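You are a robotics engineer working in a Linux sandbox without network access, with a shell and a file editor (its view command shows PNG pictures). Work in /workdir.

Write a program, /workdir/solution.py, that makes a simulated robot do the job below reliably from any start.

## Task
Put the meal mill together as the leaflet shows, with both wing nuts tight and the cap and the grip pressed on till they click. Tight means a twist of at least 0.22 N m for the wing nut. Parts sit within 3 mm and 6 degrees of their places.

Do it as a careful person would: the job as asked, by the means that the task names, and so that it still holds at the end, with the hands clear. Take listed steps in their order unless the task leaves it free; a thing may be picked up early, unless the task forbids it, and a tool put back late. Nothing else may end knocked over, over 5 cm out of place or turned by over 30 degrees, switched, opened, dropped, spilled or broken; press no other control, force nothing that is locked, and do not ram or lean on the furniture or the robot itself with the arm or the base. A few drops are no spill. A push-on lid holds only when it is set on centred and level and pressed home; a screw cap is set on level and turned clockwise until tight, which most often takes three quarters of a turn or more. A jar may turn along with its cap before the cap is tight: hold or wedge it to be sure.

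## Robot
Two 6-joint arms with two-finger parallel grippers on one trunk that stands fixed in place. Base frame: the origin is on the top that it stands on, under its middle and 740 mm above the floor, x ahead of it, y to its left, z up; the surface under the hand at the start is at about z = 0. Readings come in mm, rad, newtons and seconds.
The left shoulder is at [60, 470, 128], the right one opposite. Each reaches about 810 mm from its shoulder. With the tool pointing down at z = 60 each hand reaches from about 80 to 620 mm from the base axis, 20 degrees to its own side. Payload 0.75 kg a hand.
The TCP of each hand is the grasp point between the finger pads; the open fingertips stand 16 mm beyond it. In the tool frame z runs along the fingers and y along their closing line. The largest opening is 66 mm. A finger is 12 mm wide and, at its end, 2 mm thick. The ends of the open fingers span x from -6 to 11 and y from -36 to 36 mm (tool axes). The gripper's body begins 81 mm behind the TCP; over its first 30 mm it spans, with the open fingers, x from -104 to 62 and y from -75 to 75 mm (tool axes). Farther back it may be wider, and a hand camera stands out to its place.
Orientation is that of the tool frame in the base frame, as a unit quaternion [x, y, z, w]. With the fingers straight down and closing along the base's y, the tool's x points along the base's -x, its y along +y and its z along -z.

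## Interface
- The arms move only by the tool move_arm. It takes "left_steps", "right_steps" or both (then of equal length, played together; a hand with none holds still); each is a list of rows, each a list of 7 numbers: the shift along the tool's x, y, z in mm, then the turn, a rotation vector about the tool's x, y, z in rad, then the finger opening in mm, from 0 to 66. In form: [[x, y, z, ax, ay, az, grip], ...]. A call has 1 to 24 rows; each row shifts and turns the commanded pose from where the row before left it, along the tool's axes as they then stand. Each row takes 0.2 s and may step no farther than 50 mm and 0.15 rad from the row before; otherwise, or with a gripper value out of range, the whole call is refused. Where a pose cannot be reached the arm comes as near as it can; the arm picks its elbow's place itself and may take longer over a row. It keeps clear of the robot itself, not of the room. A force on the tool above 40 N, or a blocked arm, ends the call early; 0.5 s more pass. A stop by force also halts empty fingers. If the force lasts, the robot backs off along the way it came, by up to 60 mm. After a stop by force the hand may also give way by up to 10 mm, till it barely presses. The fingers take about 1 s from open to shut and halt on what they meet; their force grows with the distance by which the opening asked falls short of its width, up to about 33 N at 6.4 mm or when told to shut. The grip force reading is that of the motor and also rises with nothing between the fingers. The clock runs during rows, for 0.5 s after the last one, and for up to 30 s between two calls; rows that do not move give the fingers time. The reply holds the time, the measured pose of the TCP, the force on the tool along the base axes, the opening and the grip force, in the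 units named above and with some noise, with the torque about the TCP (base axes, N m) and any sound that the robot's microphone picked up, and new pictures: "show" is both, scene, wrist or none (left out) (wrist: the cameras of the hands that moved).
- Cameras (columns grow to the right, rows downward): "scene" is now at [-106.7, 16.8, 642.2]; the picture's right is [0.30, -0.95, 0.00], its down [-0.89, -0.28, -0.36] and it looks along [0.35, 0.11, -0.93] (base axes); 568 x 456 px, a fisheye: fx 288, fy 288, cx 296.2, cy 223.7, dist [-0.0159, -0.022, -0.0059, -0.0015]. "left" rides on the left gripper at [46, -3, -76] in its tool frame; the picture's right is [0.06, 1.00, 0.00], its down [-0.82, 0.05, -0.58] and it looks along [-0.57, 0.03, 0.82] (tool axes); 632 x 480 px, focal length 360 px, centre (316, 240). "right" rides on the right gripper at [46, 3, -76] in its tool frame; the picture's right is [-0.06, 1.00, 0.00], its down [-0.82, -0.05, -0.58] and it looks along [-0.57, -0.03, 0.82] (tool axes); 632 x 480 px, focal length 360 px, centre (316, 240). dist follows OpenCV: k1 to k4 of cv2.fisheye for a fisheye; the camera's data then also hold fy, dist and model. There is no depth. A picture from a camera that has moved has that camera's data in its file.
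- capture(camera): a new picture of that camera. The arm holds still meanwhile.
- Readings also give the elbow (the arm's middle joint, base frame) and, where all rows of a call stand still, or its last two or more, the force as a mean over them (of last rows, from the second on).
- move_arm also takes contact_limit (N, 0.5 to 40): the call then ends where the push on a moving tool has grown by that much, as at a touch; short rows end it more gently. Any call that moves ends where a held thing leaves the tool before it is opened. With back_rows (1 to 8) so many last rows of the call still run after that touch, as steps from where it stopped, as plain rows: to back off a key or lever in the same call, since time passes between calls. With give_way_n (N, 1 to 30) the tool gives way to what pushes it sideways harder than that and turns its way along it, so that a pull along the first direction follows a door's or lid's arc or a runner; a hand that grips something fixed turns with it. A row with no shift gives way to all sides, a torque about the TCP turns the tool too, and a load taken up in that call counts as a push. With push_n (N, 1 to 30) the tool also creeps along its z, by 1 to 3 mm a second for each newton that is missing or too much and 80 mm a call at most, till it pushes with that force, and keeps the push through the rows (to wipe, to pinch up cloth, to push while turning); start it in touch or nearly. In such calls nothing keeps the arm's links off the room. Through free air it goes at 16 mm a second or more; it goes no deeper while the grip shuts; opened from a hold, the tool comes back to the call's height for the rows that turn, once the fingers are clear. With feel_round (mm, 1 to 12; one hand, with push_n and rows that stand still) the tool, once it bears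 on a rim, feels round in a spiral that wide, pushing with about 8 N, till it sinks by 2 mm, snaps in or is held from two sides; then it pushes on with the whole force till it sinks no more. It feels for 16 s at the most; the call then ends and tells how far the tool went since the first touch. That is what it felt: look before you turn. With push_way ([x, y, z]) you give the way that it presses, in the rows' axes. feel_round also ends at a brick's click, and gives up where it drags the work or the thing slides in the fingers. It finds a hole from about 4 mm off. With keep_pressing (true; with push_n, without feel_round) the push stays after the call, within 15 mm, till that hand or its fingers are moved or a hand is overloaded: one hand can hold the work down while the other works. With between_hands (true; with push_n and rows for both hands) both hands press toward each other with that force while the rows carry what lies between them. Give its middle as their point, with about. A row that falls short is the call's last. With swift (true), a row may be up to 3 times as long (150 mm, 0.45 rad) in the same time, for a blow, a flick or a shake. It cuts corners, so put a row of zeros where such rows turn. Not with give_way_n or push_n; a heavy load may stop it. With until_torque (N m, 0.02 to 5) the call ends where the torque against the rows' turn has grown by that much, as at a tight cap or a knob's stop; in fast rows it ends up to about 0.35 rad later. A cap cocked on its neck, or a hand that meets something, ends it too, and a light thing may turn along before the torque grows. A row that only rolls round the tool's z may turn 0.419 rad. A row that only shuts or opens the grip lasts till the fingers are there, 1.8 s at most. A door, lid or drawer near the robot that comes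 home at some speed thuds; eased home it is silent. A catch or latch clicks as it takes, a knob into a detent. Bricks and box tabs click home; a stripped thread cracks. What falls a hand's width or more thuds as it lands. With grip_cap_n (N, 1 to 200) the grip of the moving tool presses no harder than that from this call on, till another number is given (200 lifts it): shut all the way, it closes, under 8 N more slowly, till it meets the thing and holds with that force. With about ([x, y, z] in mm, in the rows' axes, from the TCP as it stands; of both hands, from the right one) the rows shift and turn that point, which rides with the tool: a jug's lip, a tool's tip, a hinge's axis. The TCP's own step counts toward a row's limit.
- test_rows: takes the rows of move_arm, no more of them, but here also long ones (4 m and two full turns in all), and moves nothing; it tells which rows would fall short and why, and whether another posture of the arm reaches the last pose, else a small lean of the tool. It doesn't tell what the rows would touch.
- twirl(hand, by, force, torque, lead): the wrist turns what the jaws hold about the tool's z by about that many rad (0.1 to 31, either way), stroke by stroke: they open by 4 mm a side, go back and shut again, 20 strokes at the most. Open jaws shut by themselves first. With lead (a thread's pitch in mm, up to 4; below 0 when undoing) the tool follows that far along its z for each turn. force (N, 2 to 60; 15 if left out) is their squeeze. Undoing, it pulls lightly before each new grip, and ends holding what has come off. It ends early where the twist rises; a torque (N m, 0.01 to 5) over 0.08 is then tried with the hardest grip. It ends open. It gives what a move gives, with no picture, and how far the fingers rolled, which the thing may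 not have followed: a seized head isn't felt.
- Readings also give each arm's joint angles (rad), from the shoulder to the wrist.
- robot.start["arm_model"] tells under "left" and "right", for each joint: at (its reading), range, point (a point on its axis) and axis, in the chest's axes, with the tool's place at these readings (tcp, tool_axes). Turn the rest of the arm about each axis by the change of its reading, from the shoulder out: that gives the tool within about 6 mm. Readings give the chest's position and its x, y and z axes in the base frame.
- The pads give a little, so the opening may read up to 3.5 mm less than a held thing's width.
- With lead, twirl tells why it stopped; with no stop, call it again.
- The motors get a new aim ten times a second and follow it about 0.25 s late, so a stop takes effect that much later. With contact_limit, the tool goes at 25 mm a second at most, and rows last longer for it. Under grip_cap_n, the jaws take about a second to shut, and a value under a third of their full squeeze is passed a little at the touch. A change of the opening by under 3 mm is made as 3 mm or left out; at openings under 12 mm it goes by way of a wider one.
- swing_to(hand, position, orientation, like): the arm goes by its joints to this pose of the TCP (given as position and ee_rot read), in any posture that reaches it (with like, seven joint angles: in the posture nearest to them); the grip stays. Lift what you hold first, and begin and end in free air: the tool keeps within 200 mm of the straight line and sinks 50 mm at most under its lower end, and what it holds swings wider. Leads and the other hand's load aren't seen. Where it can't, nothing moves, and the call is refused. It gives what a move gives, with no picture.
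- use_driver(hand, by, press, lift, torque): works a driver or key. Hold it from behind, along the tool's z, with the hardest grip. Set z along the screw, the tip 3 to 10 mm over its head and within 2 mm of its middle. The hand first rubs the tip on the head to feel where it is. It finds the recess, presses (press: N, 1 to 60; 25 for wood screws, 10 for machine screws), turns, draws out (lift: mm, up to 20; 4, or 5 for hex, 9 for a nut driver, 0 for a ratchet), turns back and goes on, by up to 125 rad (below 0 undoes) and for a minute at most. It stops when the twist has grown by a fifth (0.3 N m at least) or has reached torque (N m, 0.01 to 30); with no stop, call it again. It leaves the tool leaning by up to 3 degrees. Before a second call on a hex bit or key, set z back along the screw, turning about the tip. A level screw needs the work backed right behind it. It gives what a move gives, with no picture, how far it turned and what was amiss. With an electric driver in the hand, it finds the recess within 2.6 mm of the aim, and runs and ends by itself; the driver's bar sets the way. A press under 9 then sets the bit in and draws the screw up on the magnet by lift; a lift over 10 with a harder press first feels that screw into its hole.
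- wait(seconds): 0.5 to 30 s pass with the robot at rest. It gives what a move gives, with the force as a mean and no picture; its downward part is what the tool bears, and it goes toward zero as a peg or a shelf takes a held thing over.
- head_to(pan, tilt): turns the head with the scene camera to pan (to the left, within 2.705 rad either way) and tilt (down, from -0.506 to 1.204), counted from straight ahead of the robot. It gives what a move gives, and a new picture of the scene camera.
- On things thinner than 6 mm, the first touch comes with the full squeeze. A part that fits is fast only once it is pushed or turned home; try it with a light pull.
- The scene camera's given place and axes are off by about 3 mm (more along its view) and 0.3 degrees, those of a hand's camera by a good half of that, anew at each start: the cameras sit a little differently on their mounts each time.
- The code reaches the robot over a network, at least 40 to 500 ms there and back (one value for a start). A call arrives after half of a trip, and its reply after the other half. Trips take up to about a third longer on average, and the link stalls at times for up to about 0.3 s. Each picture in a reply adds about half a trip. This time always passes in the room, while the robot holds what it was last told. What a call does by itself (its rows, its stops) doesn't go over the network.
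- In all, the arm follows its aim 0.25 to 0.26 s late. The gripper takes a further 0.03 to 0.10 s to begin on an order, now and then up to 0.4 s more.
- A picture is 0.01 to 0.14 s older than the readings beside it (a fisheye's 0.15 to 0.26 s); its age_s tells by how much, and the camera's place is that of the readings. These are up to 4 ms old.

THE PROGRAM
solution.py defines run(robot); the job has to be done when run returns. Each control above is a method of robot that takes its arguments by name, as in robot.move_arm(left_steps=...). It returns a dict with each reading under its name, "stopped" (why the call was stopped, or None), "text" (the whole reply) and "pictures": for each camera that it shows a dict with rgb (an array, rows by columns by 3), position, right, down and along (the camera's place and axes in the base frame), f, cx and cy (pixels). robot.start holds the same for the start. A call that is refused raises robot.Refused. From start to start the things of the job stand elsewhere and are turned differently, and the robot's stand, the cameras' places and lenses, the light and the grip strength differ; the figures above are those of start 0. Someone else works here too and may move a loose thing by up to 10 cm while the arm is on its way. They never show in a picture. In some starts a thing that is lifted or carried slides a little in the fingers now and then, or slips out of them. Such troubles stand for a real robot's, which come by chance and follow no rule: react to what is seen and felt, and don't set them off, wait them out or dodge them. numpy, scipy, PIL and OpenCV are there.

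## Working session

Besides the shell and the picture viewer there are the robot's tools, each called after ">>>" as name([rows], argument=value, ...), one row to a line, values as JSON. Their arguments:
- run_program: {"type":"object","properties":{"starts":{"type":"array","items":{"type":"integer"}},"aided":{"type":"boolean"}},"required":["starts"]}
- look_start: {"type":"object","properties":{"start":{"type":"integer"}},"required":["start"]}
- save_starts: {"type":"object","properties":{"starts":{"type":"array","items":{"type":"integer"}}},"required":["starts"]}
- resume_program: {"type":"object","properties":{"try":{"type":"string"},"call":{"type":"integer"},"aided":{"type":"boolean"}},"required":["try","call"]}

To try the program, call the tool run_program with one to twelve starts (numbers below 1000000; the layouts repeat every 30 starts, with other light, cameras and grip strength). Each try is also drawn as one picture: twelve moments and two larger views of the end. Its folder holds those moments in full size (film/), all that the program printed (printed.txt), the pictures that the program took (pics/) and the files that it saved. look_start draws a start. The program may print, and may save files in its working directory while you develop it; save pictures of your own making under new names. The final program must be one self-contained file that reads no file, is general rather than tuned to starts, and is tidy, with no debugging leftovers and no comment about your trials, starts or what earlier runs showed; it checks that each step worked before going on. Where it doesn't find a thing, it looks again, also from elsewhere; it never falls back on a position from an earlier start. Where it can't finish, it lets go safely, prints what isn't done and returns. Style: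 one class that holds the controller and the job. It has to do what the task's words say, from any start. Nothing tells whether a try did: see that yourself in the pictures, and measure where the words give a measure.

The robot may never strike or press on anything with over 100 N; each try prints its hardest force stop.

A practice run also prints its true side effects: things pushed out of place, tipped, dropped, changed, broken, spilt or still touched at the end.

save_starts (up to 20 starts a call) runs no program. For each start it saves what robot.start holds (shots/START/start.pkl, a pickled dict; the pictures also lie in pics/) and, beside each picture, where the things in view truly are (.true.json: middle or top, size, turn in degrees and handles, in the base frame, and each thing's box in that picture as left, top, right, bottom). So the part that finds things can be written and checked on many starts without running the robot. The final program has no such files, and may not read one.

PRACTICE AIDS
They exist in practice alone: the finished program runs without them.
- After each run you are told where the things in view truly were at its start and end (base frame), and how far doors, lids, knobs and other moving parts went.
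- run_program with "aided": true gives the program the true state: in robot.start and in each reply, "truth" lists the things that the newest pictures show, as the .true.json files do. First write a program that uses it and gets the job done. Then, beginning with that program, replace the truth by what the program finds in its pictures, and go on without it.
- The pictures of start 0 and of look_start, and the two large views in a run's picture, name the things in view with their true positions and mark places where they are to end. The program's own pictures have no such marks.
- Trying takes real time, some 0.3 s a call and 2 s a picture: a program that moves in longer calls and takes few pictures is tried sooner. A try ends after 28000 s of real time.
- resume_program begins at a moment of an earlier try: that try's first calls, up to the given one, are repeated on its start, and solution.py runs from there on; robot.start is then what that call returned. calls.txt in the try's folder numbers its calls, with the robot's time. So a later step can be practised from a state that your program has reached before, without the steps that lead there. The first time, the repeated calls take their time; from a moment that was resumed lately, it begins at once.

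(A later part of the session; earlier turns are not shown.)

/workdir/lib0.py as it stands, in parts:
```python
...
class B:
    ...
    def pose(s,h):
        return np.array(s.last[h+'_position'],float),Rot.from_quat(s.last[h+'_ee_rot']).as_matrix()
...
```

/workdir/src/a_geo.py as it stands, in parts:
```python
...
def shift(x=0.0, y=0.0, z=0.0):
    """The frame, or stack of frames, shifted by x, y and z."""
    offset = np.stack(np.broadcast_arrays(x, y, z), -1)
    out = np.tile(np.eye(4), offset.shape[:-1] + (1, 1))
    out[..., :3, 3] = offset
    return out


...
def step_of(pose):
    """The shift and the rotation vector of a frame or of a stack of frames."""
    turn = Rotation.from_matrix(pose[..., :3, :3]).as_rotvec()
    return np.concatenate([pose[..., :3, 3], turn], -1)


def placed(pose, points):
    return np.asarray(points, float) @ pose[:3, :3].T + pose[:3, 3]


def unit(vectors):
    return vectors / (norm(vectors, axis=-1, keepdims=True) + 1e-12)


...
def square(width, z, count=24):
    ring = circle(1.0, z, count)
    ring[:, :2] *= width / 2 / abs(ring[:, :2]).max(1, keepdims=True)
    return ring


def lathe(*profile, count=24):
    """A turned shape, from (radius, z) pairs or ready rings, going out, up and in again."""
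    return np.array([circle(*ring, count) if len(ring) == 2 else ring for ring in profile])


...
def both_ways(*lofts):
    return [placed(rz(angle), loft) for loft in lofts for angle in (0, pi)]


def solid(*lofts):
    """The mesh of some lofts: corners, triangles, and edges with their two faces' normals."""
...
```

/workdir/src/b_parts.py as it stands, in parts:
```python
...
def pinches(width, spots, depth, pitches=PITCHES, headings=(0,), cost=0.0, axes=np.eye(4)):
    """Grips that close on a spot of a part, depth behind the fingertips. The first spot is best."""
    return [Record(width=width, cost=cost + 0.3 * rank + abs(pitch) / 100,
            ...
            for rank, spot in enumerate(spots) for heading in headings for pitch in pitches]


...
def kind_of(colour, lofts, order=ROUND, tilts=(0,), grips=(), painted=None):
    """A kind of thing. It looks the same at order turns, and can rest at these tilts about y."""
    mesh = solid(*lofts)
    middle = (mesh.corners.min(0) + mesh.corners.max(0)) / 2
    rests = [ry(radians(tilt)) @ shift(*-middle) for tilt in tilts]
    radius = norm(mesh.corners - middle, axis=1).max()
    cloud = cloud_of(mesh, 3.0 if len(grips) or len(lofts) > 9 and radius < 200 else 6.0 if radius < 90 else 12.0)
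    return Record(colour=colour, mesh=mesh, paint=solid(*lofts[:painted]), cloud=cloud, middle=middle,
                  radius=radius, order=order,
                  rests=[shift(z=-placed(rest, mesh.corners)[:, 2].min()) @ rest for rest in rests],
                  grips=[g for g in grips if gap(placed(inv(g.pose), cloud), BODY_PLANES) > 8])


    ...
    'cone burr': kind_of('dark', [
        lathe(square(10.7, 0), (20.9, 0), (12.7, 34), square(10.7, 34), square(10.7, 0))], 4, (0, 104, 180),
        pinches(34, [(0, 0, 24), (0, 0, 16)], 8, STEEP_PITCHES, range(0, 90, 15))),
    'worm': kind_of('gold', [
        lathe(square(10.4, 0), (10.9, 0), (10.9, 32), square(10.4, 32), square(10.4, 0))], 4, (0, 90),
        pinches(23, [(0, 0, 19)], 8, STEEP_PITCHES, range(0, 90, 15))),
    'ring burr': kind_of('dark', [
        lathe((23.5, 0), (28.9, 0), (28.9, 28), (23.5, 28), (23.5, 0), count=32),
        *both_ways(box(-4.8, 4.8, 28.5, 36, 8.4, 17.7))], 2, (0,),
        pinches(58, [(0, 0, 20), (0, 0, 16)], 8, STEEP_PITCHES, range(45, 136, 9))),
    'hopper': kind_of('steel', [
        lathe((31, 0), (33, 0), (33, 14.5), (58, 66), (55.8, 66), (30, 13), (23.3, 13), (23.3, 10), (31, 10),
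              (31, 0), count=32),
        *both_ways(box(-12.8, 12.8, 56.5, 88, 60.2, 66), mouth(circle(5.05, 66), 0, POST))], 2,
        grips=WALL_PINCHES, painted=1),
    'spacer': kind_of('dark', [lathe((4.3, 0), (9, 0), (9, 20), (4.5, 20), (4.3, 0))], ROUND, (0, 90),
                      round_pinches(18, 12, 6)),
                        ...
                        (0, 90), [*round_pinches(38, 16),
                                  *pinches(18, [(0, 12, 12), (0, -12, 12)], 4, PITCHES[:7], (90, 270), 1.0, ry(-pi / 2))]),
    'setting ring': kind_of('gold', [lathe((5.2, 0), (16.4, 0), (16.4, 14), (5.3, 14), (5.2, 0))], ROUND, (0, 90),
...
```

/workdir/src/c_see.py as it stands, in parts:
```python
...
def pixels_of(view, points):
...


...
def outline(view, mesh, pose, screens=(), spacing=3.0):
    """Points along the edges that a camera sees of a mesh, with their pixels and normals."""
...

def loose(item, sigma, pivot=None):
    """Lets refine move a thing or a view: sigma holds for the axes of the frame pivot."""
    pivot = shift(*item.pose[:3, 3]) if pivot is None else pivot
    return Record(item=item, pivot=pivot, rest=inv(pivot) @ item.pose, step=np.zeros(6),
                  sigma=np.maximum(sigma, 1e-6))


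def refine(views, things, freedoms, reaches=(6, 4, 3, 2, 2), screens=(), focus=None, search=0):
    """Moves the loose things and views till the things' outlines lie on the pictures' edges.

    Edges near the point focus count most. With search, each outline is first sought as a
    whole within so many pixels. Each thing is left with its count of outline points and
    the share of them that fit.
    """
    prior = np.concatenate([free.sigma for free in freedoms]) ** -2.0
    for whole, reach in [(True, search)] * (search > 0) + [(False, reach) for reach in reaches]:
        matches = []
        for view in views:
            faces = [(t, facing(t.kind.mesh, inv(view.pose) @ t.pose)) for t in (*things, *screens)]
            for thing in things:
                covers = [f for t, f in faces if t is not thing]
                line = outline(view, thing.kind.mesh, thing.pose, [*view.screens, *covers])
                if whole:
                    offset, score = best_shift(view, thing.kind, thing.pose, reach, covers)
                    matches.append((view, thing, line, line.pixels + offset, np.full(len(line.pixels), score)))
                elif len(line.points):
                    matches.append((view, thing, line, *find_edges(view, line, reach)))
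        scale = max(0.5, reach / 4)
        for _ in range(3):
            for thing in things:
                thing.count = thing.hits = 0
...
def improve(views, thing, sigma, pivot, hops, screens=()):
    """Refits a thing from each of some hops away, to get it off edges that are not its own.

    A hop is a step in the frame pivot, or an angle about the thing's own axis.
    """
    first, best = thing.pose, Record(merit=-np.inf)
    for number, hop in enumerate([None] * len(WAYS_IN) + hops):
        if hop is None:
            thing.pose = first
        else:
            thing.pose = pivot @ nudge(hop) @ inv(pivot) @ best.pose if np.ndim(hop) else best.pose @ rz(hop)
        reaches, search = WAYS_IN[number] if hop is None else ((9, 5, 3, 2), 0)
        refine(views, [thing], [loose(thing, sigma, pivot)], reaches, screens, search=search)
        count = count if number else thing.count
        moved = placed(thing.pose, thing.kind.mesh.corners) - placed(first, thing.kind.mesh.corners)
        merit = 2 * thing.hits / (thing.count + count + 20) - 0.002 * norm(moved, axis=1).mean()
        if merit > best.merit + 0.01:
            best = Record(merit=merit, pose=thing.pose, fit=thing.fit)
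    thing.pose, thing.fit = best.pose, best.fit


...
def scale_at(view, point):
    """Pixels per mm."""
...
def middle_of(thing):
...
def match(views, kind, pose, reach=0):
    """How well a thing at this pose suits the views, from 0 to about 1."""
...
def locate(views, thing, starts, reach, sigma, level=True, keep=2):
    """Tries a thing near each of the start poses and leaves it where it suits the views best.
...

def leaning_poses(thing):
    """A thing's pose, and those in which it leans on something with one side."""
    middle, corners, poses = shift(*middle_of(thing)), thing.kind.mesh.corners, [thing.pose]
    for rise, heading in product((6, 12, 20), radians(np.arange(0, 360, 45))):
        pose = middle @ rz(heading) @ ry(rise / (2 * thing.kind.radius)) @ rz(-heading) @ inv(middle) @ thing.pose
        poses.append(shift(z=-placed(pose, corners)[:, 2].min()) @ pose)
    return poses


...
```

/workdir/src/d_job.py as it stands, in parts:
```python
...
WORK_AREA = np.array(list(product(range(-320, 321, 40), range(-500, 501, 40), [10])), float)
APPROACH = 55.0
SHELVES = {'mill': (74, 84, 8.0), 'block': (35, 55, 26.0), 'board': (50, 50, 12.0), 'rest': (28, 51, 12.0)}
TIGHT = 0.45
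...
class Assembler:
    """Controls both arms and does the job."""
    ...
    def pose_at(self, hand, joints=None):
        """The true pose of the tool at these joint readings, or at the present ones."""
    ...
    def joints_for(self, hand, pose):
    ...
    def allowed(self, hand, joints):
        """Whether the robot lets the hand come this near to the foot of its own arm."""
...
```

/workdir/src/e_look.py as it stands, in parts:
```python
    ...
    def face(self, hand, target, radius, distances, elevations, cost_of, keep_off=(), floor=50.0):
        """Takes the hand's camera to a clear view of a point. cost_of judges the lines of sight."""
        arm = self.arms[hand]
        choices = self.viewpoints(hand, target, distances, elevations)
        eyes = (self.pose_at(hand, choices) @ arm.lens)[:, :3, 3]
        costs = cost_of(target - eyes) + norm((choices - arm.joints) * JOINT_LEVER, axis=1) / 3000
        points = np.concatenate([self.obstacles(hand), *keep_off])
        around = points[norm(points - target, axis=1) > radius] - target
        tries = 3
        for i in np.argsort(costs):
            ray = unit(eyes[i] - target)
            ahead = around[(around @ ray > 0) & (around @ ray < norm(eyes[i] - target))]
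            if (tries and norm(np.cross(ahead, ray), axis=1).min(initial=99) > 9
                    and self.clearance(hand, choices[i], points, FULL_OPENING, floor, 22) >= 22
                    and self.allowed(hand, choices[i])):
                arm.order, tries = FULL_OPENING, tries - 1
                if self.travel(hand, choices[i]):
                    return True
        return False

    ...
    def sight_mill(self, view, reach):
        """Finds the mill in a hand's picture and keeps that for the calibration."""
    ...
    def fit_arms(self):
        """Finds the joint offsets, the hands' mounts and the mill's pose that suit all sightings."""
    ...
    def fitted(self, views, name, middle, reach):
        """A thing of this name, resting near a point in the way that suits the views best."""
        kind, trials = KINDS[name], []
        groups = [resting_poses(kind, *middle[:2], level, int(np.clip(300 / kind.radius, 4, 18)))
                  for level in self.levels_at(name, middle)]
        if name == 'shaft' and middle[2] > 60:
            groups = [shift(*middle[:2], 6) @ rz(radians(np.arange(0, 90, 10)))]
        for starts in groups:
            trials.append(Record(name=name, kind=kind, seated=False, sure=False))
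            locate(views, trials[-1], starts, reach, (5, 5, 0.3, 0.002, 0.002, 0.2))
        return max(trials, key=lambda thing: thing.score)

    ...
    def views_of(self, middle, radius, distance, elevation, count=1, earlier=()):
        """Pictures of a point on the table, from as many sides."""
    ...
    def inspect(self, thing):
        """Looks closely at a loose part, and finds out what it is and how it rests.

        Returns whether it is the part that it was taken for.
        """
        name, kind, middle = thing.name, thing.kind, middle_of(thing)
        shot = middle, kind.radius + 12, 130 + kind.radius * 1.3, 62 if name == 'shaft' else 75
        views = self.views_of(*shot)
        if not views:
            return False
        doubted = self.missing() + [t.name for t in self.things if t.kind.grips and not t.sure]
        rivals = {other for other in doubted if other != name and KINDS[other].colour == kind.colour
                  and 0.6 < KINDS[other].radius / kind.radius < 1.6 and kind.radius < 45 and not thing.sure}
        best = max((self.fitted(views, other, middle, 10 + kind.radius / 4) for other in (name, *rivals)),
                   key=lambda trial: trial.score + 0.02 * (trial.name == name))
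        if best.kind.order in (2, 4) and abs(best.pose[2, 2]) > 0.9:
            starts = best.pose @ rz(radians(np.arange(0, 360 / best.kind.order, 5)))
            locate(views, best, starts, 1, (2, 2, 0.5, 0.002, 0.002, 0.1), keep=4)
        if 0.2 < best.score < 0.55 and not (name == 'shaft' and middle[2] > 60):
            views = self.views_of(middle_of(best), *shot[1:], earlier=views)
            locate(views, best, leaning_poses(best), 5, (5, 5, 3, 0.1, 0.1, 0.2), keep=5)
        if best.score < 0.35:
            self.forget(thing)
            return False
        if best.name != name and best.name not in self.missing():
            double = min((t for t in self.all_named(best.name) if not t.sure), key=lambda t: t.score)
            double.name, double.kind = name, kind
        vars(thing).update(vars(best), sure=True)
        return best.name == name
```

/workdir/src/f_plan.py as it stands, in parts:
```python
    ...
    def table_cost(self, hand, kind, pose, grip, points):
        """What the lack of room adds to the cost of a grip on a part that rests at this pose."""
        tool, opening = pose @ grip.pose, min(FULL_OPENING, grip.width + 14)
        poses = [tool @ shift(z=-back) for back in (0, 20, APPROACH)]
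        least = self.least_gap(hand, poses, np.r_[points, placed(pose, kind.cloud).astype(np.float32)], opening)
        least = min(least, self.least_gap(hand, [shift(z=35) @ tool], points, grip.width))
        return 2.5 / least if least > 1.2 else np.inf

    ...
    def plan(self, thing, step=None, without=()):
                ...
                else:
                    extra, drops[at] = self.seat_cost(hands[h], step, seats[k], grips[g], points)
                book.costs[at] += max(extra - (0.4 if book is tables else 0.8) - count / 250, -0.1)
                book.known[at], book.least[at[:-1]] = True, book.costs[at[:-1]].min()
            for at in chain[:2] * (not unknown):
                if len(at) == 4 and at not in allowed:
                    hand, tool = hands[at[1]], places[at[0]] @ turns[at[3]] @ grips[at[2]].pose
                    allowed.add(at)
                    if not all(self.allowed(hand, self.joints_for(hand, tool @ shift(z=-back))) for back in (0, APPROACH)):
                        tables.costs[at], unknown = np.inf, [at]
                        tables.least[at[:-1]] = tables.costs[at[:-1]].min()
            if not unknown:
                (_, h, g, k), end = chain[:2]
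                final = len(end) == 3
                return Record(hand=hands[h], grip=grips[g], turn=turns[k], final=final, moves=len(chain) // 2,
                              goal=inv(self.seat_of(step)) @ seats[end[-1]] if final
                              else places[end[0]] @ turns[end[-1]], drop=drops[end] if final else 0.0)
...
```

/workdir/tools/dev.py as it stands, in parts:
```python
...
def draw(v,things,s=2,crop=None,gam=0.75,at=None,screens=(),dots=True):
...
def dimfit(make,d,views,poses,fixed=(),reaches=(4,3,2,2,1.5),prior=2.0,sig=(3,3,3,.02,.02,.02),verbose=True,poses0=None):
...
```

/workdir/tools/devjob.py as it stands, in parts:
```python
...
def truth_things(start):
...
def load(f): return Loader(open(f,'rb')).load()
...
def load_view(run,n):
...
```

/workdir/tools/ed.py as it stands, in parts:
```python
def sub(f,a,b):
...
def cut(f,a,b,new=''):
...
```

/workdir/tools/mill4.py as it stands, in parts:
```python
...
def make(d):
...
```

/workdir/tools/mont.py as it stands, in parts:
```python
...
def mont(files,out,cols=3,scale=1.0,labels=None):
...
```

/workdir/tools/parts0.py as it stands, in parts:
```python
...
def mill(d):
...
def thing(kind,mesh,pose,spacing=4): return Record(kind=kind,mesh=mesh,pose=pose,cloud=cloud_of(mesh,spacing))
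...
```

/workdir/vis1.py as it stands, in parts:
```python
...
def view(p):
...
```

View /workdir/view/a.png

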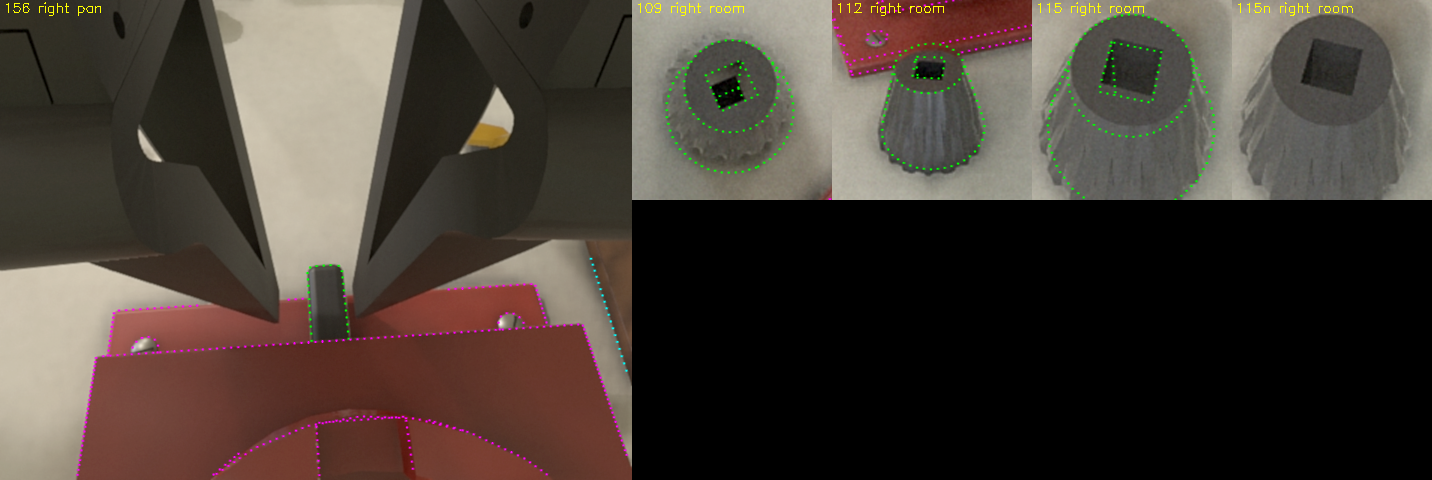

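```bash
cd /workdir; sed -n '/^def draw/,/^def mont/p;/^def dimfit/,$p' tools/dev.py | head -60; cat tools/df.py | head -30; sed -n '/^def circle/,/^def cloud_of/p' src/a_geo.py; python - <<'E'
import sys;sys.path[:0]=['tools']
from devjob import *
ims=[]
for run,n in (('028_start0',170),('028_start0',176),('028_start0',238),('028_start0',425),('028_start1',192),('028_start1',208)):
    v=load_view(run,n);T=[Record(name=k,kind=KINDS[k],pose=p) for k,p,_ in v.after if k=='cone burr']
    c=pixels_of(v,middle_of(T[0]));s=scale_at(v,middle_of(T[0]));z=300/(56*s)
    ims.append(cv2.warpAffine(np.clip(v.rgb.astype(float)*1.6,0,255).astype(np.uint8),np.c_[np.eye(2)*z,150-c*z],(300,300),flags=cv2.INTER_CUBIC))
cv2.imwrite('view/a.png',np.hstack(ims)[...,::-1])
E
```

```text
def draw(v,things,s=2,crop=None,gam=0.75,at=None,screens=(),dots=True):
    src=getattr(v,'rgb',None);src=v.image if src is None else src
    im=cv2.resize((255*(src[:,:,::-1]/255)**gam).astype(np.uint8),None,fx=s,fy=s,interpolation=cv2.INTER_CUBIC);allu=[]
    F=[(t,facing(t.kind.mesh,inv(v.pose)@t.pose)) for t in (*things,*screens)]
    for k,t in enumerate(things):
        u=outline(v,t.kind.mesh,t.pose,[*v.screens,*(f for a,f in F if a is not t)],spacing=7/s).pixels;allu.append(u)
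        if dots:
            for x,y in (u+0.5)*s-0.5: cv2.circle(im,(int(x*16),int(y*16)),9,[(0,255,0),(255,0,255),(255,255,0)][k%3],-1,cv2.LINE_AA,4)
    if crop:
        cw,ch=(crop,crop) if np.isscalar(crop) else crop
        u=pixels_of(v,np.array([at])) if at is not None else allu[0] if allu and len(allu[0]) else np.array([[316,240]])
        c=((u.min(0)+u.max(0))/2*s).astype(int);x0=int(np.clip(c[0]-cw//2,0,max(0,im.shape[1]-cw)));y0=int(np.clip(c[1]-ch//2,0,max(0,im.shape[0]-ch)));im=im[y0:y0+ch,x0:x0+cw]
    return np.ascontiguousarray(im if v.dist is not None else im[::-1,::-1])
def dimfit(make,d,views,poses,fixed=(),reaches=(4,3,2,2,1.5),prior=2.0,sig=(3,3,3,.02,.02,.02),verbose=True,poses0=None):
def dimfit(make,d,views,poses,fixed=(),reaches=(4,3,2,2,1.5),prior=2.0,sig=(3,3,3,.02,.02,.02),verbose=True,poses0=None):
    "each view has its own world pose of the thing, with a prior sig in the thing's axes"
    "each view has its own world pose of the thing, with a prior sig in the thing's axes"
    d=dict(d);d0=dict(d);names=[k for k in d if k not in fixed];nd=len(names);P0=list(poses0 or poses);poses=list(poses);W=np.array(sig,float)**-2
    d=dict(d);d0=dict(d);names=[k for k in d if k not in fixed];nd=len(names);P0=list(poses0 or poses);poses=list(poses);W=np.array(sig,float)**-2
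    for reach in reaches:
    for reach in reaches:
        m=make(Record(**d));dV=[(make(Record(**{**d,k:d[k]+0.01})).corners-m.corners)/0.01 for k in names];obs=[]
        m=make(Record(**d));dV=[(make(Record(**{**d,k:d[k]+0.01})).corners-m.corners)/0.01 for k in names];obs=[]
        for v,T in zip(views,poses):
        for v,T in zip(views,poses):
            o=outline(v,m,T,v.screens,2);obs.append((o,*find_edges(v,o,reach)) if len(o.points) else None)
            o=outline(v,m,T,v.screens,2);obs.append((o,*find_edges(v,o,reach)) if len(o.points) else None)
        x=np.zeros(nd)
        x=np.zeros(nd)
        for it in range(4):
        for it in range(4):
            N=nd+6*len(views);H=np.zeros((N,N));g=np.zeros(N)
            N=nd+6*len(views);H=np.zeros((N,N));g=np.zeros(N)
            H[:nd,:nd]+=np.eye(nd)/prior**2;g[:nd]+=(x+[d[k]-d0[k] for k in names])/prior**2;rs=[]
            H[:nd,:nd]+=np.eye(nd)/prior**2;g[:nd]+=(x+[d[k]-d0[k] for k in names])/prior**2;rs=[]
            for i,(v,ob) in enumerate(zip(views,obs)):
            for i,(v,ob) in enumerate(zip(views,obs)):
                T=poses[i];k=np.arange(nd+6*i,nd+6*i+6);H[k,k]+=W;g[k]+=W*step_of(inv(P0[i])@T)
                T=poses[i];k=np.arange(nd+6*i,nd+6*i+6);H[k,k]+=W;g[k]+=W*step_of(inv(P0[i])@T)
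                if ob is None: continue
                if ob is None: continue
                o,goal,w=ob;E=m.edges[o.edge];dp=[a[E[:,0]]*(1-o.share[:,None])+a[E[:,1]]*o.share[:,None] for a in dV]
                o,goal,w=ob;E=m.edges[o.edge];dp=[a[E[:,0]]*(1-o.share[:,None])+a[E[:,1]]*o.share[:,None] for a in dV]
                p=o.points+sum(a*b for a,b in zip(dp,x))
                p=o.points+sum(a*b for a,b in zip(dp,x))
                f=lambda T,p:((pixels_of(v,placed(T,p))-goal)*o.normals).sum(1)
                f=lambda T,p:((pixels_of(v,placed(T,p))-goal)*o.normals).sum(1)
                r=f(T,p)
                r=f(T,p)
                J=np.stack([(f(T,p+0.01*a)-r)/0.01 for a in dp]+[(f(T@nudge(e),p)-r)/e.sum() for e in np.diag([.01]*3+[1e-4]*3)],1)
                J=np.stack([(f(T,p+0.01*a)-r)/0.01 for a in dp]+[(f(T@nudge(e),p)-r)/e.sum() for e in np.diag([.01]*3+[1e-4]*3)],1)
                c=max(0.5,reach*0.25);ww=w/(1+(r/c)**2)**2/c**2/4
                c=max(0.5,reach*0.25);ww=w/(1+(r/c)**2)**2/c**2/4
                ix=np.r_[:nd,k];H[np.ix_(ix,ix)]+=J.T@(J*ww[:,None]);g[ix]+=J.T@(ww*r);rs.append((w*(abs(r)<0.9)).mean())
                ix=np.r_[:nd,k];H[np.ix_(ix,ix)]+=J.T@(J*ww[:,None]);g[ix]+=J.T@(ww*r);rs.append((w*(abs(r)<0.9)).mean())
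            s=-np.linalg.solve(H,g);x+=s[:nd]
            s=-np.linalg.solve(H,g);x+=s[:nd]
            poses=[T@nudge(s[nd+6*i:nd+6*i+6]) for i,T in enumerate(poses)]
            poses=[T@nudge(s[nd+6*i:nd+6*i+6]) for i,T in enumerate(poses)]
        for k,a in zip(names,x): d[k]+=a
"dimension fits on logged close views"
from devjob import *
def sq(w,z): return square(w,z)
M={'hopper':(lambda d:solid(lathe((d.i,0),(d.r,0),(d.r,d.a),(d.R,66),(d.I,66),(d.j,d.b),(d.t,d.b),(d.t,d.c),(d.i,d.c),(d.i,0),count=32),*both_ways(box(-d.w,d.w,56.5,d.l,d.e,d.f),mouth(circle(d.h,d.f),0,POST))),dict(i=30.5,r=33,a=14,R=58,I=55.8,j=30.3,b=12,t=23.3,c=9,w=13,l=88,e=60,f=66,h=5),('l','R','I','f')),
}
def go(name,specs,sig=(2,2,2,.02,.02,.03),s=3,crop=380,model=None,sg=(3,3,3,.03,.03,.05)):
    make,d,fx=model or M[name];V=[];P=[]
    for run,ns in specs:
        for n in ns:
            v=load_view(run,n);c=[p for k,p,_ in v.after if k==name];c.sort(key=lambda p:norm(unit(placed(inv(v.pose),placed(p,KINDS[name].middle)))[:2]))
            t=Record(kind=Record(mesh=make(Record(**d)),colour=None),pose=c[0]);m=placed(t.pose,KINDS[name].middle)
            refine([v],[t],[loose(t,sg,shift(*m))],(8,6,4,3,2));V.append(v);P.append(t.pose)
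    for k in range(2): d,P=dimfit(make,d,V,P,fixed=fx,sig=sig,verbose=k)
    return [draw(v,[Record(kind=Record(mesh=make(Record(**d))),pose=p)],s,crop) for v,p in zip(V,P)]
if __name__=='__main__':
    a=go('hopper',[('020',[308,312,323,326,335,344,350,317,325,334])],s=2,crop=600)
    mont(a[:6],'view/a.png',3)
def circle(radius, z, count=24):
    angle = np.arange(count) * 2 * pi / count
    radius *= 1 + (pi / count) ** 2 / 3
    return np.c_[radius * np.cos(angle), radius * np.sin(angle), np.full(count, float(z))]


def square(width, z, count=24):
    ring = circle(1.0, z, count)
    ring[:, :2] *= width / 2 / abs(ring[:, :2]).max(1, keepdims=True)
    return ring


def lathe(*profile, count=24):
    """A turned shape, from (radius, z) pairs or ready rings, going out, up and in again."""
    return np.array([circle(*ring, count) if len(ring) == 2 else ring for ring in profile])


def capped(*rings):
    ends = [np.broadcast_to(ring.mean(0), ring.shape) for ring in (rings[0], rings[-1])]
    return np.array([ends[0], *rings, ends[1]])


def rectangle(x0, x1, y0, y1, z):
    return np.array([(x0, y0, z), (x1, y0, z), (x1, y1, z), (x0, y1, z)], float)


def prism(corners, z0, z1):
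    return capped(*(np.c_[corners, np.full(len(corners), float(z))] for z in (z0, z1)))


def box(x0, x1, y0, y1, z0, z1):
    return capped(rectangle(x0, x1, y0, y1, z0), rectangle(x0, x1, y0, y1, z1))


def octagon(x0, x1, y0, y1, z, cut):
    return np.array([(x0 + cut, y0, z), (x1 - cut, y0, z), (x1, y0 + cut, z), (x1, y1 - cut, z),
                     (x1 - cut, y1, z), (x0 + cut, y1, z), (x0, y1 - cut, z), (x0, y0 + cut, z)], float)


def soft_box(x0, x1, y0, y1, z0, z1, cut):
    """A box with rounded edges."""
    return capped(*(octagon(x0 + inset, x1 - inset, y0 + inset, y1 - inset, z, cut - 0.6 * inset)
                    for inset, z in ((cut, z0), (0, z0 + cut), (0, z1 - cut), (cut, z1))))


def mouth(ring, x=0.0, y=0.0):
    """The rim of a hole in an upward face."""
    top = ring + (x, y, 0.01)
    return np.array([top - (0, 0, 0.2), top, np.broadcast_to(top.mean(0), top.shape)])


def both_ways(*lofts):
    return [placed(rz(angle), loft) for loft in lofts for angle in (0, pi)]


def solid(*lofts):
    """The mesh of some lofts: corners, triangles, and edges with their two faces' normals."""
    corners, triangles, edges, normals, start = [], [], [], [], 0
    for loft in lofts:
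        index = start + np.arange(loft[..., 0].size).reshape(loft.shape[:2])
        beside, next_point = np.roll(index, -1, 1), np.roll(loft, -1, 1)
        faces = unit(np.cross(next_point[1:] - loft[:-1], loft[1:] - next_point[:-1]))
        triangles += [np.dstack([index[:-1], beside[:-1], beside[1:]]),
                      np.dstack([index[:-1], beside[1:], index[1:]])]
        edges += [np.dstack([index[:-1], index[1:]]), np.dstack([index[1:-1], beside[1:-1]])]
        normals += [np.stack([np.roll(faces, 1, 1), faces], 2), np.stack([faces[:-1], faces[1:]], 2)]
        if np.allclose(loft[0], loft[-1]):
            edges.append(np.c_[index[0], beside[0]])
            normals.append(np.stack([faces[-1], faces[0]], 1))
        corners.append(loft.reshape(-1, 3))
        start += index.size
    corners = np.concatenate(corners)
    triangles = np.concatenate([t.reshape(-1, 3) for t in triangles])
    edges = np.concatenate([e.reshape(-1, 2) for e in edges])
    normals = np.concatenate([n.reshape(-1, 2, 3) for n in normals])
    a, b, c = corners[triangles.T]
    flatness = (normals[:, 0] * normals[:, 1]).sum(1)
    keep = ((norm(corners[edges[:, 0]] - corners[edges[:, 1]], axis=1) > 1e-6)
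            & (flatness < 0.99999) & (norm(normals, axis=2).min(1) > 0.5))
    return Record(corners=corners, triangles=triangles[norm(np.cross(b - a, c - a), axis=1) > 1e-6],
                  edges=edges[keep], normals=normals[keep], sharp=flatness[keep] < 0.65)


def joined(things):
    """Some things as one, with the pose of the first."""
    parts = [(inv(things[0].pose) @ thing.pose, thing.kind.mesh) for thing in things]
    starts = np.cumsum([0] + [len(mesh.corners) for _, mesh in parts])
    columns = zip(*((placed(pose, mesh.corners), mesh.triangles + start, mesh.edges + start,
                     mesh.normals @ pose[:3, :3].T, mesh.sharp) for (pose, mesh), start in zip(parts, starts)))
    mesh = Record(**dict(zip(('corners', 'triangles', 'edges', 'normals', 'sharp'), map(np.concatenate, columns))))
    return Record(kind=Record(mesh=mesh, paint=None, colour=None), pose=things[0].pose)


def cloud_of(mesh, spacing=4.0):
```

View /workdir/view/a.png

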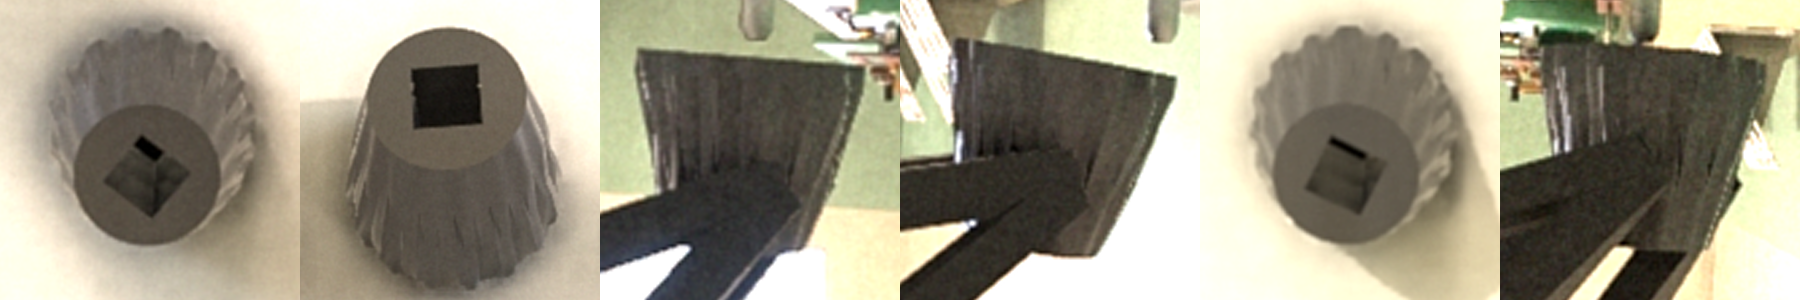

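```bash
cd /workdir; cat > tools/df2.py <<'E'
"dimension fits: table views with a fixed height, held views free"
from df import *
def views(name,pats,what):
    out=[]
    for pat in pats:
        for d in sorted(glob.glob('/workdir/runs/'+pat+'*')):
            if not os.path.exists(d+'/log.txt'): continue
            tag=''
            for l in open(d+'/log.txt'):
                w=l.split()
                if w[:1]==['STAGE']: tag=' '.join(w[2:])
                m=re.match(r'\s+\d+ (inspect [a-z ]+?|pre-grasp|in hand|sighted)\s+d=.*fit ([\d.]+).*\] \[([\d, ]+)\]',l)
                if m and tag==name and any(m[1].startswith(x) for x in what): out+=[(d,int(n),m[1]) for n in m[3].split(',')]
    return out
import re
def fit(name,make,d,fx,pats,n=14):
    V=[];P=[]
    for run,k,w in views(name,pats,('inspect','pre-grasp')):
        v=load_view(run,k);c=[p for a,p,s in v.after if a==name and not s]
        if not c: continue
        c.sort(key=lambda p:norm(unit(placed(inv(v.pose),placed(p,KINDS[name].middle)))[:2]));p=c[0]
        if p[2,2]<0.998 or abs(p[2,3])>3: continue
        t=Record(kind=Record(mesh=make(Record(**d)),colour=None),pose=shift(*p[:2,3])@rz(np.arctan2(p[1,0],p[0,0])))
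        refine([v],[t],[loose(t,(3,3,.1,.001,.001,.1))],(6,4,3,2))
        if t.fit>0.4: V.append(v);P.append(t.pose)
    print(name,len(V),'views');V,P=V[:n],P[:n]
    for k in range(2): d,P=dimfit(make,d,V,P,fixed=fx,sig=(2,2,.05,.002,.002,.05),verbose=k)
    return [draw(v,[Record(kind=Record(mesh=make(Record(**d))),pose=p)],2,300) for v,p in zip(V,P)]
if __name__=='__main__':
    a=fit('cone burr',lambda d:solid(lathe(square(d.s,0),(d.R,0),(d.m,17),(d.r,34),square(d.s,34),square(d.s,0))),dict(s=10.7,R=20.9,m=17,r=12.7),(),['028','02[0-7]'],24)
    b=fit('worm',lambda d:solid(lathe(square(d.s,0),(d.R,0),(d.R,28),(d.r,32),square(d.s,32),square(d.s,0))),dict(s=10.4,R=10.9,r=10.5),(),['028','02[0-7]'])
    mont(a[:6]+b[:6],'view/a.png',6)
E
python tools/df2.py
```

```text
cone burr 11 views
s=10.15(0.05) R=20.56(0.04) m=17.65(0.05) r=12.29(0.02)
fit [0.74 0.75 0.73 0.73 0.67 0.74 0.73 0.58 0.61 0.43 0.75]
worm 4 views
s=10.34(0.11) R=11.19(0.05) r=11.13(0.05)
fit [0.83 0.45 0.75 0.4 ]
```

View /workdir/view/a.png

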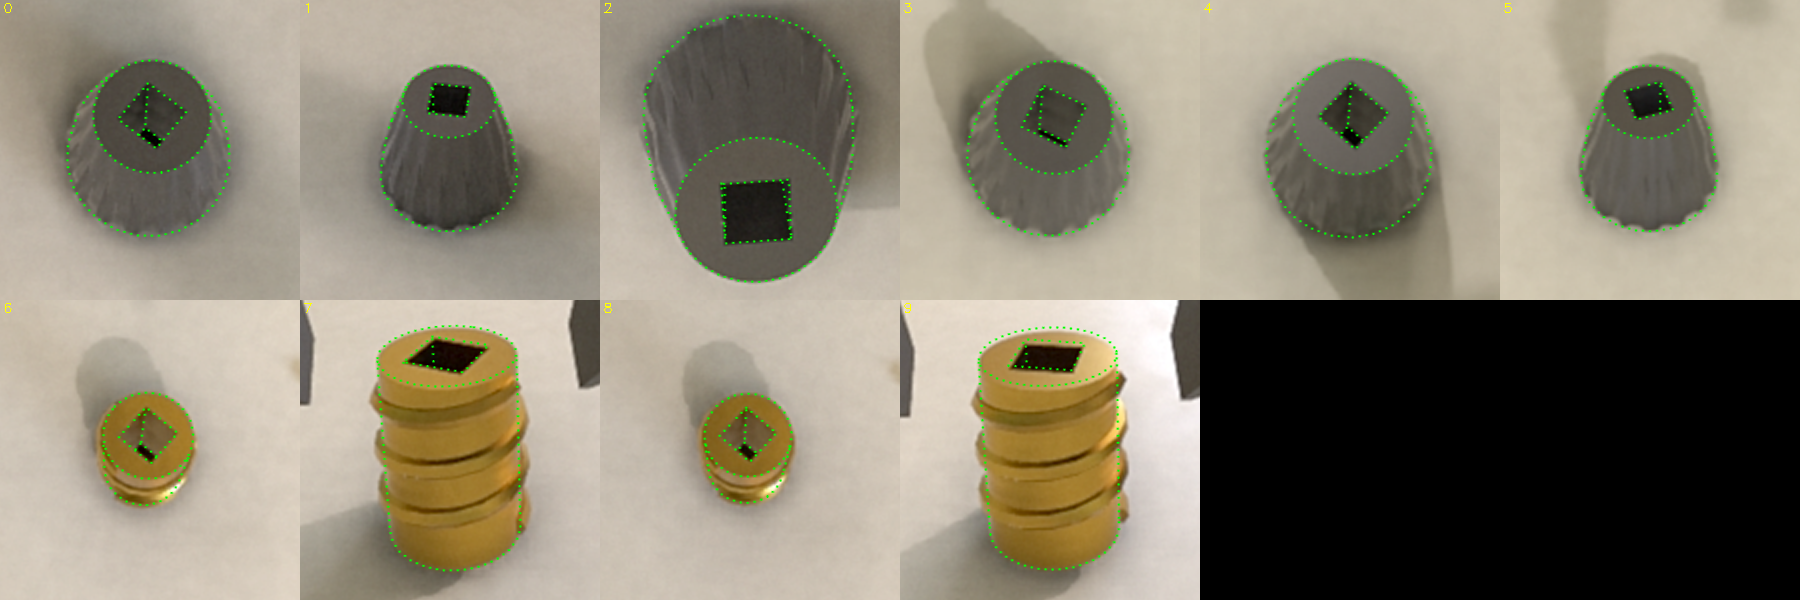

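```bash
cd /workdir; cat > tools/df3.py <<'E'
from df2 import *
P=['029','03','028','02[0-7]']
S={'ring burr':(lambda d:solid(lathe((d.i,0),(d.r,0),(d.r,28),(d.i,28),(d.i,0),count=32),*both_ways(box(-d.w,d.w,28.5,d.l,d.a,d.b))),dict(i=23.5,r=28.9,w=4.8,l=36,a=8.4,b=17.7)),
'spacer':(lambda d:solid(lathe((4.3,0),(d.r,0),(d.r,20),(d.i,20),(4.3,0))),dict(r=9,i=4.5)),
'bush':(lambda d:solid(lathe((d.i,0),(d.r,0),(d.r,10),(d.R,10),(d.R,22),(d.i,22),(d.i,0))),dict(i=5.2,r=8,R=12.1)),
'cap':(lambda d:solid(lathe((0,1),(3.2,1),(3.2,0),(d.r,0),(d.r,d.a),(d.t,20),(0,20))),dict(r=10,a=16,t=6)),
'setting ring':(lambda d:solid(lathe((d.i,0),(d.r,0),(d.r,14),(d.i,14),(d.i,0))),dict(i=5.3,r=16.4)),
'hopper':(M['hopper'][0],dict(i=31,r=33,a=14.5,R=58,I=55.8,j=30,b=13,t=23.3,c=10,w=12.8,l=88,e=60.2,f=66,h=5.05)),
'crank':(lambda d:solid(lathe((0,0),(d.r,0),(d.r,14),square(d.s,14),square(d.s,0)),box(8,103,-d.w,d.w,d.a,d.b),lathe((0,0),(d.e,0),(d.e,d.h),(0,d.h))+(d.L,0,0),lathe((d.p,14),(d.p,d.q),(d.t,d.u),(0,d.u),count=16)+(d.L,0,0)),dict(r=12,s=7.3,w=7,a=5,b=13,e=11,h=14,L=110,p=3.9,q=42.5,t=2.5,u=45)),
}
a=[]
for n in sys.argv[1:]:
    try: a+=fit(n,*S[n],(),P)[:3]
    except Exception as e: print(n,'none',e)
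mont(a,'view/a.png',6)
E
python tools/df3.py 'ring burr' spacer bush hopper 2>&1 | tail -20
```

```text
ring burr 12 views
i=23.17(0.02) r=28.58(0.01) w=4.42(0.04) l=35.28(0.04) a=7.44(0.54) b=17.59(0.15)
fit [0.77 0.78 0.77 0.78 0.79 0.73 0.72 0.72 0.7  0.7  0.74 0.66]
spacer 3 views
r=8.69(0.04) i=5.27(0.05)
fit [0.68 0.74 0.81]
bush 0 views
i=5.20(2.00) r=8.00(2.00) R=12.10(2.00)
fit []
hopper 3 views
i=30.96(0.15) r=31.91(0.15) a=14.38(0.82) R=57.45(0.03) I=55.08(0.03) j=29.67(0.06) b=13.68(0.12) t=23.13(0.06) c=9.92(0.14) w=12.68(0.07) l=87.03(0.14) e=60.20(2.00) f=66.17(0.31) h=4.98(0.12)
fit [0.75 0.74 0.68]
```

```bash
cd /workdir; python - <<'E'
import sys;sys.path[:0]=['tools']
from devjob import *
print({t['name']:t['size'] for t in truth_things(0)})
for run in ('028_start0','028_start1','028_start2'):
    d=glob.glob(f'/workdir/runs/{run}*')[0];a=Assembler.__new__(Assembler);vars(a).update(load(d+'/ck_found.pkl')['state'])
    for arm in a.arms.values(): arm.trim=np.eye(4)
    a.sightings=[]
    for n in a.views_n:
        v=load_view(d,n);v.pose=a.pose_at(v.camera,v.joints)@a.arms[v.camera].lens
        if (norm(unit(placed(inv(v.pose),placed(a.mill.pose,(0,0,70))))[:2])<0.1): a.sight_mill(v,6)
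    S0=list(a.sightings);m0=a.mill.pose;out=[]
    print(run,'dist',sorted(int(norm(s[2][:3,3])) for s in S0))
    for sc in (0.99,1,1.005,1.01,1.02,1.03):
        a.sightings=[]
        for h,q,T in S0:
            T=T.copy();T[:3,3]*=sc;a.sightings.append((h,q,T))
        a.mill.pose=m0;r=a.fit_arms()
        print(sc,np.sqrt((r**2).mean()).round(3),[step_of(arm.mount)[:3].round(1) for arm in a.arms.values()],[step_of(inv(shift(*SHOULDER[h]))@arm.base@shift(*SHOULDER[h]))[:3].round(1) for h,arm in a.arms.items()],a.mill.pose[:2,3].round(1))
E
```

```text
{'meal pan': [58.0, 120.0, 34.0], 'mill shaft': [16.0, 16.0, 196.0], 'cone burr': [41.0, 41.0, 34.0], 'ring burr': [58.0, 72.0, 28.0], 'feed worm': [23.0, 23.0, 32.0], 'hopper': [176.0, 116.0, 66.0], 'spacer': [18.0, 18.0, 20.0], 'bridge': [180.0, 28.0, 10.0], 'bush': [24.0, 24.0, 22.0], 'setting ring': [32.0, 32.0, 14.0], 'crank': [133.0, 24.0, 45.0], 'wing nut': [38.0, 16.0, 21.0], 'crank grip': [31.0, 31.0, 60.0], 'shaft cap': [20.0, 20.0, 20.0]}
028_start0 dist [390, 391, 391, 392, 393, 395, 395, 400, 432, 438, 440, 447, 450, 451, 474, 475, 477, 483]
0.99 0.323 [array([-2.5,  0.4,  4.4]), array([-1.9, -0. ,  2.6])] [array([ 0. ,  0.2, -0.7]), array([-0. , -0.2, -1.3])] [340.7 -27.3]
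1 0.34 [array([-0.3,  0.4,  1.3]), array([ 0.2,  0. , -0.6])] [array([ 0. ,  0.4, -0.2]), array([-0. , -0.4, -0.6])] [341.1 -27.4]
1.005 0.365 [array([ 0.7,  0.4, -0.3]), array([ 1.3,  0. , -2.2])] [array([0. , 0.6, 0.2]), array([-0. , -0.6, -0.3])] [341.3 -27.4]
1.01 0.399 [array([ 1.8,  0.4, -1.8]), array([ 2.3,  0. , -3.8])] [array([0. , 0.7, 0.5]), array([-0. , -0.7,  0.1])] [341.5 -27.5]
1.02 0.485 [array([ 4. ,  0.4, -5. ]), array([ 4.5,  0. , -7.1])] [array([-0. ,  0.9,  1. ]), array([-0. , -0.9,  0.6])] [342.  -27.6]
1.03 0.587 [array([ 6.2,  0.3, -8.3]), array([  6.6,   0. , -10.5])] [array([-0. ,  1.1,  1.4]), array([-0. , -1. ,  1.1])] [342.4 -27.8]
028_start1 dist [388, 393, 393, 396, 397, 398, 402, 431, 433, 436, 441, 473, 484, 486, 504, 568, 577, 584]
0.99 0.392 [array([-2.7,  0.2,  4.1]), array([-1.4,  0.5,  1.2])] [array([ 0. ,  1.1, -0.3]), array([-0. , -1.1, -3. ])] [338.9  69.9]
1 0.468 [array([-0.6, -0. ,  1.2]), array([ 0.8,  0.3, -2.4])] [array([0. , 1.5, 0.6]), array([-0. , -1.5, -2.6])] [339.6  69.9]
1.005 0.538 [array([ 0.5, -0.1, -0.2]), array([ 2. ,  0.2, -4.2])] [array([0. , 1.7, 1. ]), array([-0. , -1.7, -2.4])] [340.1  70. ]
1.01 0.619 [array([ 1.5, -0.2, -1.7]), array([ 3.1,  0. , -6. ])] [array([0. , 1.9, 1.5]), array([-0. , -1.9, -2.2])] [340.6  70. ]
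1.02 0.799 [array([ 3.6, -0.4, -4.5]), array([ 5.4, -0.3, -9.9])] [array([-0. ,  2.3,  2.4]), array([-0.1, -2.3, -2. ])] [341.5  70. ]
1.03 0.993 [array([ 5.7, -0.6, -7.4]), array([  7.8,  -0.5, -13.7])] [array([-0. ,  2.7,  3.3]), array([-0.1, -2.7, -1.8])] [342.4  70. ]
028_start2 dist [385, 388, 391, 393, 393, 395, 395, 397, 397, 397, 433, 446, 471, 475, 476, 477, 480, 480]
0.99 0.254 [array([-3.6, -0.3,  7.1]), array([-1.9, -0.3,  2.2])] [array([ 0. ,  0.8, -1.1]), array([-0. , -0.8, -1.4])] [341.2 -31. ]
1 0.286 [array([-1.5, -0.4,  3.7]), array([ 0.2, -0.1, -1. ])] [array([ 0. ,  1.1, -0.6]), array([-0. , -1.1, -0.7])] [341.5 -31. ]
1.005 0.322 [array([-0.4, -0.5,  2.1]), array([ 1.3, -0. , -2.6])] [array([ 0. ,  1.3, -0.3]), array([-0. , -1.3, -0.4])] [341.6 -31. ]
1.01 0.368 [array([ 0.6, -0.5,  0.5]), array([ 2.3,  0. , -4.2])] [array([0. , 1.5, 0. ]), array([-0. , -1.5, -0.1])] [341.8 -31.1]
1.02 0.479 [array([ 2.7, -0.7, -2.7]), array([ 4.4,  0.1, -7.5])] [array([0. , 1.8, 0.6]), array([-0. , -1.8,  0.4])] [342.2 -31.1]
1.03 0.604 [array([ 4.7, -0.9, -5.9]), array([  6.6,   0.1, -10.7])] [array([0. , 2.1, 1.1]), array([-0. , -2.1,  0.9])] [342.6 -31.2]
```

```bash
cd /workdir; cat tools/ed.py; python - <<'E'
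import sys;sys.path[:0]=['tools']
from ed import *
# models
sub('b_parts',"lathe(square(10.7, 0), (20.9, 0), (12.7, 34), square(10.7, 34), square(10.7, 0))]","lathe(square(10.3, 0), (20.7, 0), (17.75, 17), (12.35, 34), square(10.3, 34), square(10.3, 0))]")
sub('b_parts',"(10.9, 0), (10.9, 32)","(11.1, 0), (11.1, 32)")
sub('b_parts',"""lathe((23.5, 0), (28.9, 0), (28.9, 28), (23.5, 28), (23.5, 0), count=32),
        *both_ways(box(-4.8, 4.8, 28.5, 36, 8.4, 17.7))]""","""lathe((23.3, 0), (28.75, 0), (28.75, 28), (23.3, 28), (23.3, 0), count=32),
        *both_ways(box(-4.5, 4.5, 28.4, 35.6, 8, 17.7))]""")
sub('b_parts',"lathe((4.3, 0), (9, 0), (9, 20), (4.5, 20), (4.3, 0))","lathe((4.8, 0), (8.8, 0), (8.8, 20), (5.0, 20), (4.8, 0))")
sub('b_parts',"(31, 0), (33, 0), (33, 14.5), (58, 66), (55.8, 66), (30, 13)","(31, 0), (32.6, 0), (32.6, 14.5), (57.8, 66), (55.5, 66), (29.9, 13.4)")
sub('b_parts',"56.5, 88, 60.2","56.5, 87.6, 60.2")
sub('b_parts',"*pinches(18, [(0, 12, 12), (0, -12, 12)], 4, PITCHES[:7], (90, 270), 1.0, ry(-pi / 2))]","*pinches(11, [(-4, 0, 5.5)], 4, PITCHES[:9], (90, 270), 1.0, ry(-pi / 2))]")
sub('b_parts',"""    return Record(colour=colour, mesh=mesh,""","""    for grip in grips:
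        seen = placed(inv(grip.pose), cloud)
        grip.run_up = max(55.0, 40 - seen[(abs(seen[:, :2]) < (35, grip.width / 2 + 25)).all(1), 2].min())
    return Record(colour=colour, mesh=mesh,""")
sub('d_job',"APPROACH = 55.0\n","")
sub('f_plan',"(0, 20, APPROACH)]","(0, 20, grip.run_up)]")
sub('f_plan',"""                    if not all(self.allowed(hand, self.joints_for(hand, tool @ shift(z=-back))) for back in (0, APPROACH)):""","""                    if not all(self.allowed(hand, self.joints_for(hand, tool @ shift(z=-back))) for back in (0, 55)):""")
# anchored priors, balanced sampling
cut('c_see','def loose(','def refine(','''def loose(item, sigma, pivot=None, anchor=None):
    """Lets refine move a thing or a view away from anchor: sigma holds for the axes of the frame pivot."""
    pivot = shift(*item.pose[:3, 3]) if pivot is None else pivot
    rest = inv(pivot) @ (item.pose if anchor is None else anchor)
    return Record(item=item, pivot=pivot, rest=rest, step=step_of(inv(pivot) @ item.pose @ inv(rest)),
                  sigma=np.maximum(sigma, 1e-6))


''')
sub('c_see',"""                line = outline(view, thing.kind.mesh, thing.pose, [*view.screens, *covers])
""","""                line = outline(view, thing.kind.mesh, thing.pose, [*view.screens, *covers],
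                               max(3.0, 1.4 * scale_at(view, thing.pose[:3, 3])))
""")
sub('c_see',"refine(views, [thing], [loose(thing, sigma, pivot)], reaches, screens, search=search)","refine(views, [thing], [loose(thing, sigma, pivot, first)], reaches, screens, search=search)")
# shaft in its block
sub('e_look',"""        if name == 'shaft' and middle[2] > 60:
            groups = [shift(*middle[:2], 6) @ rz(radians(np.arange(0, 90, 10)))]
        for starts in groups:
            trials.append(Record(name=name, kind=kind, seated=False, sure=False))
            locate(views, trials[-1], starts, reach, (5, 5, 0.3, 0.002, 0.002, 0.2))
""","""        lean = 0.002
        if name == 'shaft' and middle[2] > 60:
            upright = Record(kind=kind, pose=shift(*middle[:2], 6))
            groups, lean = [[pose @ rz(yaw) for pose in leaning_poses(upright, (9,)) for yaw in (0, 0.5, 1.0)]], 0.02
        for starts in groups:
            trials.append(Record(name=name, kind=kind, seated=False, sure=False))
            locate(views, trials[-1], starts, reach, (5, 5, 0.3, lean, lean, 0.2), keep=2 + 3 * (lean > 0.01))
""")
sub('c_see',"def leaning_poses(thing):","def leaning_poses(thing, rises=(6, 12, 20)):")
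sub('c_see',"product((6, 12, 20), radians","product(rises, radians")
sub('c_see',"""        poses.append(shift(z=-placed(pose, corners)[:, 2].min()) @ pose)""","""        poses.append(shift(z=placed(thing.pose, corners)[:, 2].min() - placed(pose, corners)[:, 2].min()) @ pose)""")
sub('e_look',"""        views = self.views_of(*shot)
""","""        views = self.views_of(*shot, 2 if name == 'shaft' else 1)
""")
sub('e_look',"""            locate(views, best, starts, 1, (2, 2, 0.5, 0.002, 0.002, 0.1), keep=4)
        if 0.2 < best.score < 0.55 and not (name == 'shaft' and middle[2] > 60):
            views = self.views_of(middle_of(best), *shot[1:], earlier=views)
            locate(views, best, leaning_poses(best), 5, (5, 5, 3, 0.1, 0.1, 0.2), keep=5)
""","""            locate(views, best, starts, 1, (2, 2, 0.5, 0.002, 0.002, 0.1), keep=4)
        if 0.2 < best.score < 0.55 and name != 'shaft':
            views, leaning = self.views_of(middle_of(best), *shot[1:], earlier=views), Record(**vars(best))
            locate(views, best, [best.pose], 3, (3, 3, 0.5, 0.002, 0.002, 0.1))
            if locate(views, leaning, leaning_poses(best), 5, (5, 5, 3, 0.1, 0.1, 0.2), keep=5) > best.score + 0.1:
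                best = leaning
""")
sub('e_look',"axis=1) / 3000","axis=1) / 1800")
E
```

```text
def sub(f,a,b):
    f='/workdir/src/'+f+'.py' if '.' not in f else '/workdir/'+f
    s=open(f).read();assert s.count(a)>=1,(f,a);open(f,'w').write(s.replace(a,b,1))
def cut(f,a,b,new=''):
    "replace from the start of a up to the start of b"
    f='/workdir/src/'+f+'.py' if '.' not in f else '/workdir/'+f
    s=open(f).read();i=s.index(a);j=s.index(b,i) if b else len(s);open(f,'w').write(s[:i]+new+s[j:])
```

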